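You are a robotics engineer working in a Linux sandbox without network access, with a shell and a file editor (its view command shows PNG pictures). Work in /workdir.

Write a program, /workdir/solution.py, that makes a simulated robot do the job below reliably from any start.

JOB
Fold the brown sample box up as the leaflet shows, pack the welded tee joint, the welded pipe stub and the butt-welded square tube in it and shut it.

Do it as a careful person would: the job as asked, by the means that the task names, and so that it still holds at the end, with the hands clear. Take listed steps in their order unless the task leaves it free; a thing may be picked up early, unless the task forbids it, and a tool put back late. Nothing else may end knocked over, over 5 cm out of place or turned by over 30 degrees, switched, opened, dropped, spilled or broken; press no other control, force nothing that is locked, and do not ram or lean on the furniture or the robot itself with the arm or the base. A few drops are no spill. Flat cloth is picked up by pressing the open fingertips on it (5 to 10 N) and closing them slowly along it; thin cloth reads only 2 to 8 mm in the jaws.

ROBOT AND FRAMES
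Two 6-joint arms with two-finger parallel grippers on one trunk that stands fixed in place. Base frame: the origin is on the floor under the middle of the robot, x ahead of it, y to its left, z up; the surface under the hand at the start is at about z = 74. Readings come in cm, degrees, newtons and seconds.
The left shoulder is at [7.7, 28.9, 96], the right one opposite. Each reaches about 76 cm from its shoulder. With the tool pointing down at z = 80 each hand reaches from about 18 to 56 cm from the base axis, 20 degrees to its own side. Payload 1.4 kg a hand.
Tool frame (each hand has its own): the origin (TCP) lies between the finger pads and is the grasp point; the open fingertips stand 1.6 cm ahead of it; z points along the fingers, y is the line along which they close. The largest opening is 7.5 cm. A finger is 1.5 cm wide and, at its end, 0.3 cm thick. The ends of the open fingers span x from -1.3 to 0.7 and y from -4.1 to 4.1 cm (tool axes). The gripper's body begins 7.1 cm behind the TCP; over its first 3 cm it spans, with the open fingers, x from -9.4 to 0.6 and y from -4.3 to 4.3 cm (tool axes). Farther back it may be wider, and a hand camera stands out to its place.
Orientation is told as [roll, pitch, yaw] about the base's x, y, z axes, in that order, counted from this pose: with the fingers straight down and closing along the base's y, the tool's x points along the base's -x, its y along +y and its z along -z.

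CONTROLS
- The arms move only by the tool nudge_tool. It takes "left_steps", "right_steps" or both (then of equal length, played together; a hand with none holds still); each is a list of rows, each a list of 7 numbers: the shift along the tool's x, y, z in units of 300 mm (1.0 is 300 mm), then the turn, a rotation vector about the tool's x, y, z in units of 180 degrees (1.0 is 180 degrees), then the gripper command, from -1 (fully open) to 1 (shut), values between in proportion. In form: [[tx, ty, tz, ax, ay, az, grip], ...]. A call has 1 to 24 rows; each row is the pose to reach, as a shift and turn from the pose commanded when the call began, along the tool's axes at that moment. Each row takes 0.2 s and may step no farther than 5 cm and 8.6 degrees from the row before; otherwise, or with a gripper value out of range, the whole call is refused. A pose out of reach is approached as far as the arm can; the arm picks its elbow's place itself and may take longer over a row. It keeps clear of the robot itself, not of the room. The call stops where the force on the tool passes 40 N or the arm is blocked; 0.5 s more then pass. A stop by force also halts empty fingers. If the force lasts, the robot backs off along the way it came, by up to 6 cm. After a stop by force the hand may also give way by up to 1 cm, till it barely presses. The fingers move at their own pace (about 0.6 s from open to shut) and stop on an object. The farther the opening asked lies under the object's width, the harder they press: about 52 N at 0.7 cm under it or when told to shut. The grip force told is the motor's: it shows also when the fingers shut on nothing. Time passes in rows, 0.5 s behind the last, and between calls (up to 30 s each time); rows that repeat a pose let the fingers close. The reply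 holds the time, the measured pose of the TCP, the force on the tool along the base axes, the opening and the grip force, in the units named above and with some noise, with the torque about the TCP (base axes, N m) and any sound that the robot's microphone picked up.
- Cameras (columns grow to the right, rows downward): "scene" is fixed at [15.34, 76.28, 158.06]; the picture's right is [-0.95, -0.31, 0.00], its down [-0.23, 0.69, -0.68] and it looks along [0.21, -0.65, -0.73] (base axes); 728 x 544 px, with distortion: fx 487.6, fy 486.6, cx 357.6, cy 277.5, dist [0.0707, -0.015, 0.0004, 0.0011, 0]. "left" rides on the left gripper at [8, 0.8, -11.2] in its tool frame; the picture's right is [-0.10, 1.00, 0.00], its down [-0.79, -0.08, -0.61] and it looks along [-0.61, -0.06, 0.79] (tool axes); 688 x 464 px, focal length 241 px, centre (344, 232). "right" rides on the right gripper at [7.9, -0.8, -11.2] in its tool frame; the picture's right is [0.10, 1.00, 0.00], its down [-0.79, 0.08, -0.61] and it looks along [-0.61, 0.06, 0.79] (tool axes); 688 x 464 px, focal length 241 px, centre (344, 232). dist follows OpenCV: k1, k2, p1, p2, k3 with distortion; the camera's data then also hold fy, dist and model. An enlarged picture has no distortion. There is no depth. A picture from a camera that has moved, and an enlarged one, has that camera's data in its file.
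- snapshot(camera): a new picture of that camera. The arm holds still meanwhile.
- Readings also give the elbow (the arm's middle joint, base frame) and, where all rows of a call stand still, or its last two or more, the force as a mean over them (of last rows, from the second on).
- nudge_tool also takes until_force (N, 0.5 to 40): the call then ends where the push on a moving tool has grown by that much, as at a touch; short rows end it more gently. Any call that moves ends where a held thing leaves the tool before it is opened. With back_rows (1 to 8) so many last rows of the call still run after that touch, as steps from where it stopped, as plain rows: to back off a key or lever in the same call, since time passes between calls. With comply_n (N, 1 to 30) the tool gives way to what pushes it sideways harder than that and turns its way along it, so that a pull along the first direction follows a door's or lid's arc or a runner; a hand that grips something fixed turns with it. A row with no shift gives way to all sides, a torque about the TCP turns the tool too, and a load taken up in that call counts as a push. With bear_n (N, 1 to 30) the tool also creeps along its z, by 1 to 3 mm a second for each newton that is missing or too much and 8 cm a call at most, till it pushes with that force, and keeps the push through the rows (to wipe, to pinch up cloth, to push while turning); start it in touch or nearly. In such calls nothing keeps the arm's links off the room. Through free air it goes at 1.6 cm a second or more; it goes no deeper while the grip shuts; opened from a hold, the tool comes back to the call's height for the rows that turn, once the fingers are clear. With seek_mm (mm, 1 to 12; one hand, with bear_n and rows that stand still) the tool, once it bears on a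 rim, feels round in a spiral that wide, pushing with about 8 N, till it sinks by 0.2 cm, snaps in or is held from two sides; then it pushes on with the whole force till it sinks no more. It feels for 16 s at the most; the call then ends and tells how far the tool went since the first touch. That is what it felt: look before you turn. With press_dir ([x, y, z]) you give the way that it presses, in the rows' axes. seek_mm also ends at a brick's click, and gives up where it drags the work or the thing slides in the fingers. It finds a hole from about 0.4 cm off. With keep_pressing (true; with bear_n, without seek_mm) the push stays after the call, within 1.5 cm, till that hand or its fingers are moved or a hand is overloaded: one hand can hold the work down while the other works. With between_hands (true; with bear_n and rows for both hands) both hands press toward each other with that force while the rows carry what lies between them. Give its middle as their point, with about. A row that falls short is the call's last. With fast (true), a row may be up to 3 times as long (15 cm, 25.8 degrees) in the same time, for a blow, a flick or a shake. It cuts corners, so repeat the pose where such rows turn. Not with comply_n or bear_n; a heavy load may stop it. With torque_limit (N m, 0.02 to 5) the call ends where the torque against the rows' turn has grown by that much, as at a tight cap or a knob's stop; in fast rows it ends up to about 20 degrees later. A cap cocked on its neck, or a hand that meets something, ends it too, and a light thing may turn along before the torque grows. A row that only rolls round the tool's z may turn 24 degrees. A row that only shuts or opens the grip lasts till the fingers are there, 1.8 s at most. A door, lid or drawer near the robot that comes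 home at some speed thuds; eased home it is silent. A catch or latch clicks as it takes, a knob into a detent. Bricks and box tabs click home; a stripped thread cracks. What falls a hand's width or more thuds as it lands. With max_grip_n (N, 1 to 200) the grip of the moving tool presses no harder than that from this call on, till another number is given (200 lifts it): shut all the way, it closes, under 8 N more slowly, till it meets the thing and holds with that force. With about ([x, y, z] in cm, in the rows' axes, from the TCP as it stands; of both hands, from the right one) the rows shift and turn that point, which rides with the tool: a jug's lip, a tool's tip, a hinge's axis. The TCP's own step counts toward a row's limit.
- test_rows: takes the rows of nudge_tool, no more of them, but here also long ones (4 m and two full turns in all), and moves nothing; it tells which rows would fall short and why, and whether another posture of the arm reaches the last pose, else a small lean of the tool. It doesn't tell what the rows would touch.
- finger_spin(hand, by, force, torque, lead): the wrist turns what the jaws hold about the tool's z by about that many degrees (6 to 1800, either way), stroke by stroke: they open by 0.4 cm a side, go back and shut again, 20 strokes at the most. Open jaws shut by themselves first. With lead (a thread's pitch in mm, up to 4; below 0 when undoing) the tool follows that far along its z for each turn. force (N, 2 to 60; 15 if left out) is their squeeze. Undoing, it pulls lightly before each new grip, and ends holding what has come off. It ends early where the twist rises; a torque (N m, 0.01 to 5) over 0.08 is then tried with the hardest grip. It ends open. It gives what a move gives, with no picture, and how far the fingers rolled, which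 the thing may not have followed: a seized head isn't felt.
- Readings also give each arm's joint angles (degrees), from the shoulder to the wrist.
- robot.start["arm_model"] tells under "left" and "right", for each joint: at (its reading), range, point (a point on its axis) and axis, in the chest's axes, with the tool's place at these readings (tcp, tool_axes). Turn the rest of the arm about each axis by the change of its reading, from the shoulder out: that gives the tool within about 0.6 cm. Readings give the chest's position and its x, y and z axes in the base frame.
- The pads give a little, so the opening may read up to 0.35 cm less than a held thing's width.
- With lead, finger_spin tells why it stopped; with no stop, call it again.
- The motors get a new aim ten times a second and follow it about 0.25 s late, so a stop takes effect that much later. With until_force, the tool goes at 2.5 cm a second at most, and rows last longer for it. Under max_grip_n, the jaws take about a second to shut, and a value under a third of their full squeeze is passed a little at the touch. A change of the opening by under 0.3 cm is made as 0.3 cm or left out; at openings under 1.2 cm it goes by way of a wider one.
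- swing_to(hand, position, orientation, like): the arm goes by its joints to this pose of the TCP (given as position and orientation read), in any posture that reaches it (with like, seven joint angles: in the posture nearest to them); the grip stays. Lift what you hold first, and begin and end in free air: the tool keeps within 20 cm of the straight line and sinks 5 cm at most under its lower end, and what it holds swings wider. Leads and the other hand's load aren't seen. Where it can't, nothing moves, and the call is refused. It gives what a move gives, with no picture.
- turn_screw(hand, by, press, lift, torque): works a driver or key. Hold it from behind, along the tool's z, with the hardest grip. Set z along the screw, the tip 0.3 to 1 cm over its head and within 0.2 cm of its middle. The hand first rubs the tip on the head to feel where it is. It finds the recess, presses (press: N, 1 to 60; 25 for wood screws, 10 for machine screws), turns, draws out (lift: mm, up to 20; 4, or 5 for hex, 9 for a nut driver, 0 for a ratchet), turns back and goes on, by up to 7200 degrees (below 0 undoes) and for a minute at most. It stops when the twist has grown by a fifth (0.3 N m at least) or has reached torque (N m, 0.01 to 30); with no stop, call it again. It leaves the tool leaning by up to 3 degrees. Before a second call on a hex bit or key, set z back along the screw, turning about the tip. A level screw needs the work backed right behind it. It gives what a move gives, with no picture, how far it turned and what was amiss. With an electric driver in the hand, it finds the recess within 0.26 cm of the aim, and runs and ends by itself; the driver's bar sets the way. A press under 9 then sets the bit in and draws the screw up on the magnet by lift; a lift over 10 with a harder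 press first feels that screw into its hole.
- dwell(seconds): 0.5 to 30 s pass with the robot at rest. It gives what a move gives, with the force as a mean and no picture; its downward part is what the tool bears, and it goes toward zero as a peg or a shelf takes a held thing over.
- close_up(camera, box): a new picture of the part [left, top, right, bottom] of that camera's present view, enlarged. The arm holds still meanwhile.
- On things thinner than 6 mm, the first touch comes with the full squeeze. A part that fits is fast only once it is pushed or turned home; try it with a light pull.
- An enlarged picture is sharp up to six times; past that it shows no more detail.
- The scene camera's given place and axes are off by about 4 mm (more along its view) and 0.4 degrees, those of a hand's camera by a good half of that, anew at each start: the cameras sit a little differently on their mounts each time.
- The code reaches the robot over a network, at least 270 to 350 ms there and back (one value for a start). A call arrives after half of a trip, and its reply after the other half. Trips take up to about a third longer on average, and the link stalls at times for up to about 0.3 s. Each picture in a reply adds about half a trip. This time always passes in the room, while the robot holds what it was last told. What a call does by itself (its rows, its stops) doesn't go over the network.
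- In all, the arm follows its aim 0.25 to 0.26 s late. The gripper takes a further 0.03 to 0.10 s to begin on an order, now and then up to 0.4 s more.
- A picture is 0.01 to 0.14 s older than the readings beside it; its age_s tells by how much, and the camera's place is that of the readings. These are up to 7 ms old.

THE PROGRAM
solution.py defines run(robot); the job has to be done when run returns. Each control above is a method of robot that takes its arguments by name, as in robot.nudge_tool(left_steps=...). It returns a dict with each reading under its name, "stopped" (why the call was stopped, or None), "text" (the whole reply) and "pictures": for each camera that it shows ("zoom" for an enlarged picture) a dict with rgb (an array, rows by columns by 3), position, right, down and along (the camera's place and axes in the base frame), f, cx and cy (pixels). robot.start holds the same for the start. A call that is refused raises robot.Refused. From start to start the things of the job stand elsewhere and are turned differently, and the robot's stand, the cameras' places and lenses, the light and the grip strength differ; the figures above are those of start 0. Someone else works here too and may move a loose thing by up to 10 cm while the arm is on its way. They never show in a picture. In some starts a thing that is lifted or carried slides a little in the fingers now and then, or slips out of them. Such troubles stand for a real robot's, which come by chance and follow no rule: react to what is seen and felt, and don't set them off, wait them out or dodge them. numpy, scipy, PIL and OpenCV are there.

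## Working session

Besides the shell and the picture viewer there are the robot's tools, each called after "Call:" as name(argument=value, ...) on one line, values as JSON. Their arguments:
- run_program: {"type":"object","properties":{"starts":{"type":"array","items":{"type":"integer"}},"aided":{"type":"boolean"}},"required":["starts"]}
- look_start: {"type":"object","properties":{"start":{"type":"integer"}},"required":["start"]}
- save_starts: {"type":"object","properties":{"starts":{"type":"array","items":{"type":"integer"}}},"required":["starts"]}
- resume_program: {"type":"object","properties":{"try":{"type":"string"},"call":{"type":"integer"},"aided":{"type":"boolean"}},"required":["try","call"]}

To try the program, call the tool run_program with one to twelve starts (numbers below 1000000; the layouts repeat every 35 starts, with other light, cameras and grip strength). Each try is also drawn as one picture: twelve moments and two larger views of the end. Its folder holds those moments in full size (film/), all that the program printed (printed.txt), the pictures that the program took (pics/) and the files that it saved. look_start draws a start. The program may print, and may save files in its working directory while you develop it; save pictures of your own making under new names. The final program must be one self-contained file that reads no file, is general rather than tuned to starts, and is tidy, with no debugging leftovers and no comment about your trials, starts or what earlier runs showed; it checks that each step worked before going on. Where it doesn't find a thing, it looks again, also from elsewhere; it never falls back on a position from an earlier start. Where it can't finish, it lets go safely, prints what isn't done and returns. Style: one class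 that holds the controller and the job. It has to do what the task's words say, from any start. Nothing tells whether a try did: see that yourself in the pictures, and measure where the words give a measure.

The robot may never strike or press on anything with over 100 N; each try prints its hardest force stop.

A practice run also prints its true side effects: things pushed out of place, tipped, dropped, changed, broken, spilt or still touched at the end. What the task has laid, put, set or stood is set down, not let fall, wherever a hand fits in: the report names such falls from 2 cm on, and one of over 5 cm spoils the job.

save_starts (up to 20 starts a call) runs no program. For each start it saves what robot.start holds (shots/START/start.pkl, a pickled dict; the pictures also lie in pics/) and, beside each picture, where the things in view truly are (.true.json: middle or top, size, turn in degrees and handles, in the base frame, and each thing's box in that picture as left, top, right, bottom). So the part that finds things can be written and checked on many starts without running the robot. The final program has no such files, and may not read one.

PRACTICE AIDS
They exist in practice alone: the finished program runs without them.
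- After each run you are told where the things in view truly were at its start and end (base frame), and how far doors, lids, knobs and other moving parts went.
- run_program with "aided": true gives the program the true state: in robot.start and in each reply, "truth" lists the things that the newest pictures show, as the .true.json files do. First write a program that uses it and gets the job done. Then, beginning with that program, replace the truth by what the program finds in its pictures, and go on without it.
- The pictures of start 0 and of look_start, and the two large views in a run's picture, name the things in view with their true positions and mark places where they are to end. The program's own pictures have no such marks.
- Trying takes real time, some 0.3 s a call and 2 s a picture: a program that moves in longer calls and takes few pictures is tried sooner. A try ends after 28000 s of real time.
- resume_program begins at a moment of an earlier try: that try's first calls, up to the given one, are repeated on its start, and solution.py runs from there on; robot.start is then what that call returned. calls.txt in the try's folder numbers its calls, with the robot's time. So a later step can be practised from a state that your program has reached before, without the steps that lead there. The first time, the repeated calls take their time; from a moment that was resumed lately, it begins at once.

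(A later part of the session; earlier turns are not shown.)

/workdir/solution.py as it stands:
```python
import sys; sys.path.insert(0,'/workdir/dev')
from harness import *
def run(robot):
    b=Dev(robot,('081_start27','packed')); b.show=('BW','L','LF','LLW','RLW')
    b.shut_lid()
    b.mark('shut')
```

View /workdir/runs/082_start27/film.png

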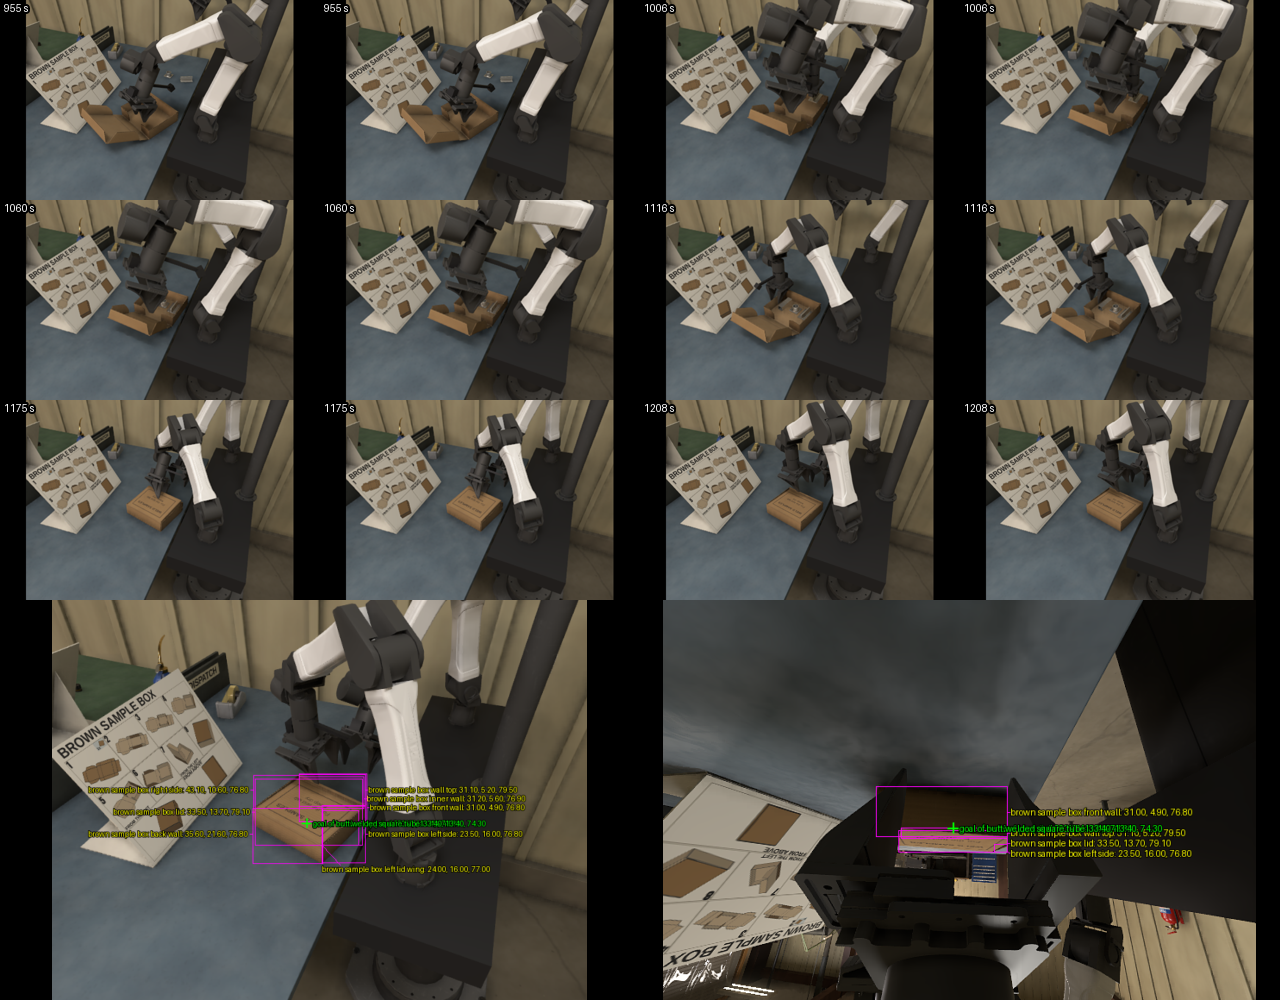

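```bash
cd /workdir && cat runs/071_start27/solution.py; cat runs/071_start27/printed.txt | cut -c1-230; cat runs/070_start27/solution.py; cat runs/066_start27/solution.py; cat runs/066_start27/printed.txt | cut -c1-230
```

```text
import sys; sys.path.insert(0,'/workdir/dev')
from harness import *
def run(robot):
    b=Dev(robot,('066_start27','down')); b.tips=True
    for n,a in (('front wall',90),('wall top',55),('inner wall',122),('left side',88),('right side',88),('left front ear',90),('right front ear',90)): b.expect(CREASE[n],1,a)
    b.state[BOX]+=[.3,.4,0]; b.command['left']=b.reading('left')
    b.set_jaws('right',0,hold=6,max_grip_n=8); b.note('light','right')
    b.lift_off('left',7)
    base=b.frames()[0][0]; u,spin,lu,lv=8.5,270,-15,30
    R=tool_axes(base@vec(np.tan(np.radians(lu)),-np.tan(np.radians(lv)),-1),base@vec(cos(spin),sin(spin),0)); p=b.on('base',u,-8.25,5.7)
    b.move({'left':b.by_joints('left',b.command['left'],b.aim('left',p+2.5*Z+5*base[:,1],R,PAD))})
    b.move({'left':[b.aim('left',p+2*Z,R,PAD)]},hold=1); b.settle('left',b.aim('left',p+2*Z,R,PAD)); b.look('left')
    p=b.on('base',u,-8.25,5.7)
    b.move({'left':[b.aim('left',p-.2*Z,R,PAD)]},step=.5,hold=1); b.note('touch','left')
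    b.move({'left':[b.aim('left',p-.2*Z,R,PAD,-26*Z)]},step=1,hold=2); b.note('press','left')
    flap=b.flap('front wall',2.3,-1)
    for w in (2.2,1.,2.8,1.,3.2,1.,2.2,.6):
        b.move({'right':[(*b.aim('right',flap.hinge+(.15+(w-1)*.3)*flap.out+1.3*Z,flap.axes(93),flap.pad(w),-2*Z),w)]},hold=3,max_grip_n=200); b.note(f'w {w}','right')
[223] light w1.10 g8 F[-4 -4  4] tips [ 2.3 -7.7  2.6] [ 2.3 -8.7  2.5] z[ 0.    0.09 -1.  ] T: FW=90 WT=53 IW=122 LS=88 LFE=90 LBE=80 RS=88 RFE=90 RBE=81 |33.9,19.5,-20
WARN call 225 gap -0.2 joint 6 plat 9.9
NOTE 225 the right forearm leant on something, up to 12 N
[232] touch w0.00 g36 F[-2  1  2] tips [ 8.5 -8.2  6. ] [ 8.5 -8.2  6. ] z[-0.23 -0.48 -0.85] T: FW=90 WT=55 IW=120 BW=-2 LS=88 LFE=90 LBE=80 RS=88 RFE=90 RBE=80 |34.1,19.3,-20 tilt 1 z74.3
WARN call 233 gap -3.5 joint 16 plat 23.9
[233] press w0.00 g36 F[ 0 -2 26] tips [ 8.6 -8.1  5.5] [ 8.6 -8.1  5.5] z[-0.23 -0.47 -0.85] T: FW=90 WT=71 IW=109 BW=-2 LS=88 LFE=90 LBE=80 RS=88 RFE=90 RBE=80 |34.1,19.3,-20 tilt 3 z74.6
WARN call 234 gap -1.1 joint 16 plat 8.0
[234] w 2.2 w2.19 g0 F[1 0 0] tips [ 2.  -7.2  0.6] [ 2.  -9.4  0.7] z[-0.02 -0.06 -1.  ] T: FW=90 WT=70 IW=109 LS=88 LFE=90 LBE=80 RS=88 RFE=90 RBE=80 |34.1,19.3,-20 tilt 1 z74.3
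WARN call 235 gap -1.0 joint 16 plat 8.4
[235] w 1.0 w1.10 g7 F[-3 -7  1] tips [ 2.2 -7.8  0.6] [ 2.2 -8.9  0.7] z[-0.01 -0.05 -1.  ] T: FW=90 WT=70 IW=109 LS=88 LFE=90 LBE=80 RS=88 RFE=90 RBE=80 |34.1,19.3,-20
WARN call 236 gap -0.8 joint 16 plat 8.6
[236] w 2.8 w2.79 g0 F[ 0 -2  0] tips [ 2.1 -6.7  0.7] [ 2.1 -9.5  0.8] z[-0.02 -0.05 -1.  ] T: FW=90 WT=70 IW=109 LS=88 LFE=90 LBE=80 RS=88 RFE=90 RBE=80 |34.1,19.3,-20
WARN call 237 gap -1.0 joint 16 plat 8.4
STOPPED 237 stopped in row 4 (right hand): the held thing left the tool; the comma
NOTE 237 heard: click, click
WARN call 238 gap -2.9 joint 16 plat 8.4
[238] w 1.0 w1.03 g0 F[0 3 0] tips [ 2.2 -7.8  0.7] [ 2.2 -8.9  0.7] z[-0.01 -0.05 -1.  ] T: FW=90 WT=86 IW=94 LS=89 LFE=90 LBE=80 RS=89 RFE=90 RBE=80 |34.2,19.3,-20
WARN call 239 gap -0.8 joint 16 plat 8.6
[239] w 3.2 w3.21 g0 F[-2 -2  0] tips [ 2.2 -6.6  0.7] [ 2.2 -9.8  0.9] z[-0.01 -0.07 -1.  ] T: FW=90 WT=88 IW=92 LS=89 LFE=90 LBE=80 RS=89 RFE=90 RBE=80 |34.2,19.3,-20
WARN call 240 gap -1.0 joint 16 plat 8.4
[240] w 1.0 w1.03 g0 F[2 3 0] tips [ 2.2 -7.9  0.5] [ 2.2 -8.9  0.6] z[-0.01 -0.06 -1.  ] T: FW=90 WT=90 IW=91 LS=89 LFE=90 LBE=80 RS=89 RFE=90 RBE=80 |34.2,19.3,-20
WARN call 241 gap -0.9 joint 16 plat 8.5
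[241] w 2.2 w2.22 g0 F[-1 -2  2] tips [ 2.1 -7.3  0.7] [ 2.1 -9.5  0.9] z[-0.01 -0.07 -1.  ] T: FW=90 WT=90 IW=90 LS=89 LFE=90 LBE=80 RS=89 RFE=90 RBE=80 |34.2,19.3,-20
WARN call 242 gap -1.0 joint 16 plat 8.4
[242] w 0.6 w0.89 g31 F[2 2 0] tips [ 2.1 -8.   0.7] [ 2.1 -8.8  0.8] z[-0.01 -0.05 -1.  ] T: FW=90 WT=90 IW=90 LS=89 LFE=90 LBE=80 RS=89 RFE=90 RBE=80 |34.2,19.3,-20
import sys; sys.path.insert(0,'/workdir/dev')
from harness import *
def run(robot):
    b=Dev(robot,('068_start27','square')); b.tips=True; b.reply=robot.start; b.n=255
    def jaws(w,hold=4,turn=0,**k):
        r=b.call('nudge_tool',right_steps=[[0,0,0,turn/180,0,0,1-2*w/7.5]]*hold,**k); b.note(f'jaws {w}','right'); print([k for k in r if not k.startswith(('left','right','chest'))],r.get('sound'))
    R=b.tool('right')[1]; B=b.frames()[0][0]
    s=-np.sign(R[:,0]@B[:,0])
    jaws(2.2)
    jaws(2.2,turn=4*s); jaws(2.2,turn=4*s)
    for w in (1.3,1.1,.8,0,2.5):
        jaws(w)
import sys; sys.path.insert(0,'/workdir/dev')
from harness import *
def run(robot):
    b=Dev(robot,('063_start27','soft')); b.tips=True; b.cheat(False)
    hand='right'; place=(2.5,-1); flap=b.flap('front wall',*place)
    def pose(inside,height,tool,width): return flap.hinge-inside*flap.out+height*Z, flap.axes(tool), flap.pad(-width)
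    # (inside, height, tool, width, inward, down)
    panel, spot, _ = b.edge_grip(('inner wall', *place), 2.8)
    t,s=b.frames(); c=t[panel]@(spot-.15*Z)+s[panel]-flap.hinge; i0,h0=-c@flap.out,c[2]; print(i0,h0)
    p,R,at=pose(i0-2.2,h0,70,3); b.travel(hand,b.aim(hand,p,R,at),3)
    bias=0
    for row in [(i0-.4,h0,70,3,0,0),(0,7.3,70,4,1.5,1),(1.8,6.9,70,4.3,2,2),(2.6,6.5,70,4.3,2.2,3),(2.6,6.5,70,4.3,2.2,3),(2.8,5.6,72,4.,1.5,8),(2.7,4.7,76,3.4,1,11),(2.4,3.8,82,2.8,2,10),(2.,3,86,2.3,3,7),(1.6,2.2,90,1.9,3,5),(1.2,1.6,90,1.45,3,4),(.85,1.2,90,1.1,3,3)]:
        p,R,at=pose(*row[:4])
        b.move({hand:[(*b.aim(hand,p-bias*flap.out,R,at,-row[4]*flap.out-row[5]*Z),row[3])]},step=1,turn=4,hold=1)
        miss=(b.point(hand,flap.pad(b.width(hand)))-(p+R@(flap.pad(row[3])-at)))@flap.out
        bias+=.7*miss
        b.note('r',hand,bias)
    b.mark('down')
    b.set_jaws(hand,3); b.note('opened',hand)
-2.600223717052685 7.13626439962502
[208] r w3.00 g0 F[-1 -1  1] tips [  2.6 -11.7   7.4] [  2.6 -14.5   6.4] z[ 0.    0.35 -0.94] 0.03 T: FW=53 WT=26 IW=33 LS=83 LFE=82 LBE=81 RS=83 RFE=82 RBE=81 |33.6,19.1,-20
[209] r w3.99 g0 F[ 0 -3  2] tips [ 2.5 -8.3  7.7] [  2.5 -12.    6.3] z[-0.    0.36 -0.93] -0.26 T: FW=75 WT=29 IW=34 LS=82 LFE=87 LBE=81 RS=82 RFE=87 RBE=81 |33.6,19.1,-20
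[210] r w4.28 g0 F[-1 -2  1] tips [ 2.4 -6.8  7.2] [  2.5 -10.8   5.7] z[-0.01  0.36 -0.93] -0.34 T: FW=85 WT=32 IW=37 LS=82 LFE=89 LBE=81 RS=82 RFE=89 RBE=81 |33.6,19.1,-20
[211] r w4.28 g0 F[ 0 -2  2] tips [ 2.5 -6.2  6.8] [  2.5 -10.2   5.3] z[-0.01  0.36 -0.93] -0.3 T: FW=89 WT=34 IW=41 LS=82 LFE=92 LBE=81 RS=82 RFE=92 RBE=81 |33.6,19.1,-20
[212] r w4.28 g0 F[-2 -3  2] tips [ 2.5 -6.2  6.8] [  2.5 -10.2   5.3] z[-0.01  0.36 -0.93] -0.26 T: FW=89 WT=34 IW=41 LS=82 LFE=92 LBE=81 RS=82 RFE=92 RBE=81 |33.6,19.1,-20
[213] r w4.03 g1 F[0 0 7] tips [ 2.5 -6.   5.8] [ 2.5 -9.8  4.5] z[-0.    0.32 -0.95] -0.15 T: FW=90 WT=42 IW=55 LS=82 LFE=95 LBE=81 RS=82 RFE=95 RBE=81 |33.6,19.1,-20
[214] r w3.38 g1 F[ 0 -2 11] tips [ 2.5 -6.1  5.3] [ 2.5 -9.4  4.5] z[ 0.    0.25 -0.97] -0.07 T: FW=91 WT=41 IW=66 LS=83 LFE=95 LBE=81 RS=83 RFE=95 RBE=81 |33.6,19.1,-20
STOPPED 215 stopped in row 4 (right hand): the held thing left the tool; the comma
[216] r w2.62 g8 F[3 5 8] tips [ 2.3 -5.9  3.5] [ 2.3 -8.5  3.1] z[-0.01  0.16 -0.99] -0.44 T: FW=89 WT=42 IW=101 LS=85 LFE=89 LBE=80 RS=85 RFE=89 RBE=81 |33.9,19.5,-20
[217] r w2.36 g6 F[2 3 5] tips [ 2.1 -6.   3.1] [ 2.1 -8.3  2.8] z[-0.02  0.11 -0.99] -0.89 T: FW=89 WT=46 IW=106 LS=86 LFE=90 LBE=80 RS=86 RFE=90 RBE=81 |33.9,19.5,-20
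STOPPED 218 stopped in row 2 (right hand): the held thing left the tool; the comma
[219] r w1.75 g4 F[-1 -4  8] tips [ 2.1 -6.5  2.8] [ 2.1 -8.3  2.7] z[-0.01  0.06 -1.  ] -1.35 T: FW=90 WT=49 IW=114 LS=87 LFE=90 LBE=80 RS=87 RFE=90 RBE=81 |33.9,19.5,-20
STOPPED 220 stopped in row 2 (right hand): the held thing left the tool; the comma
[221] r w1.39 g5 F[2 3 5] tips [ 2.1 -6.9  2.7] [ 2.1 -8.3  2.6] z[-0.    0.07 -1.  ] -1.79 T: FW=90 WT=48 IW=121 LS=88 LFE=90 LBE=80 RS=88 RFE=90 RBE=81 |33.9,19.4,-20
[222] r w1.12 g10 F[0 2 5] tips [ 2.3 -7.1  2.6] [ 2.3 -8.2  2.5] z[ 0.    0.09 -1.  ] -2.25 T: FW=90 WT=52 IW=122 LS=88 LFE=90 LBE=80 RS=88 RFE=90 RBE=81 |33.9,19.5,-20
MARK down call 222 t 464.4
[223] opened w3.04 g1 F[1 0 3] tips [ 2.4 -5.7  2.6] [ 2.4 -8.7  2.3] z[ 0.01  0.11 -0.99] T: FW=88 WT=40 IW=107 LS=87 LFE=89 LBE=80 RS=87 RFE=89 RBE=80 |33.8,19.2,-20
```

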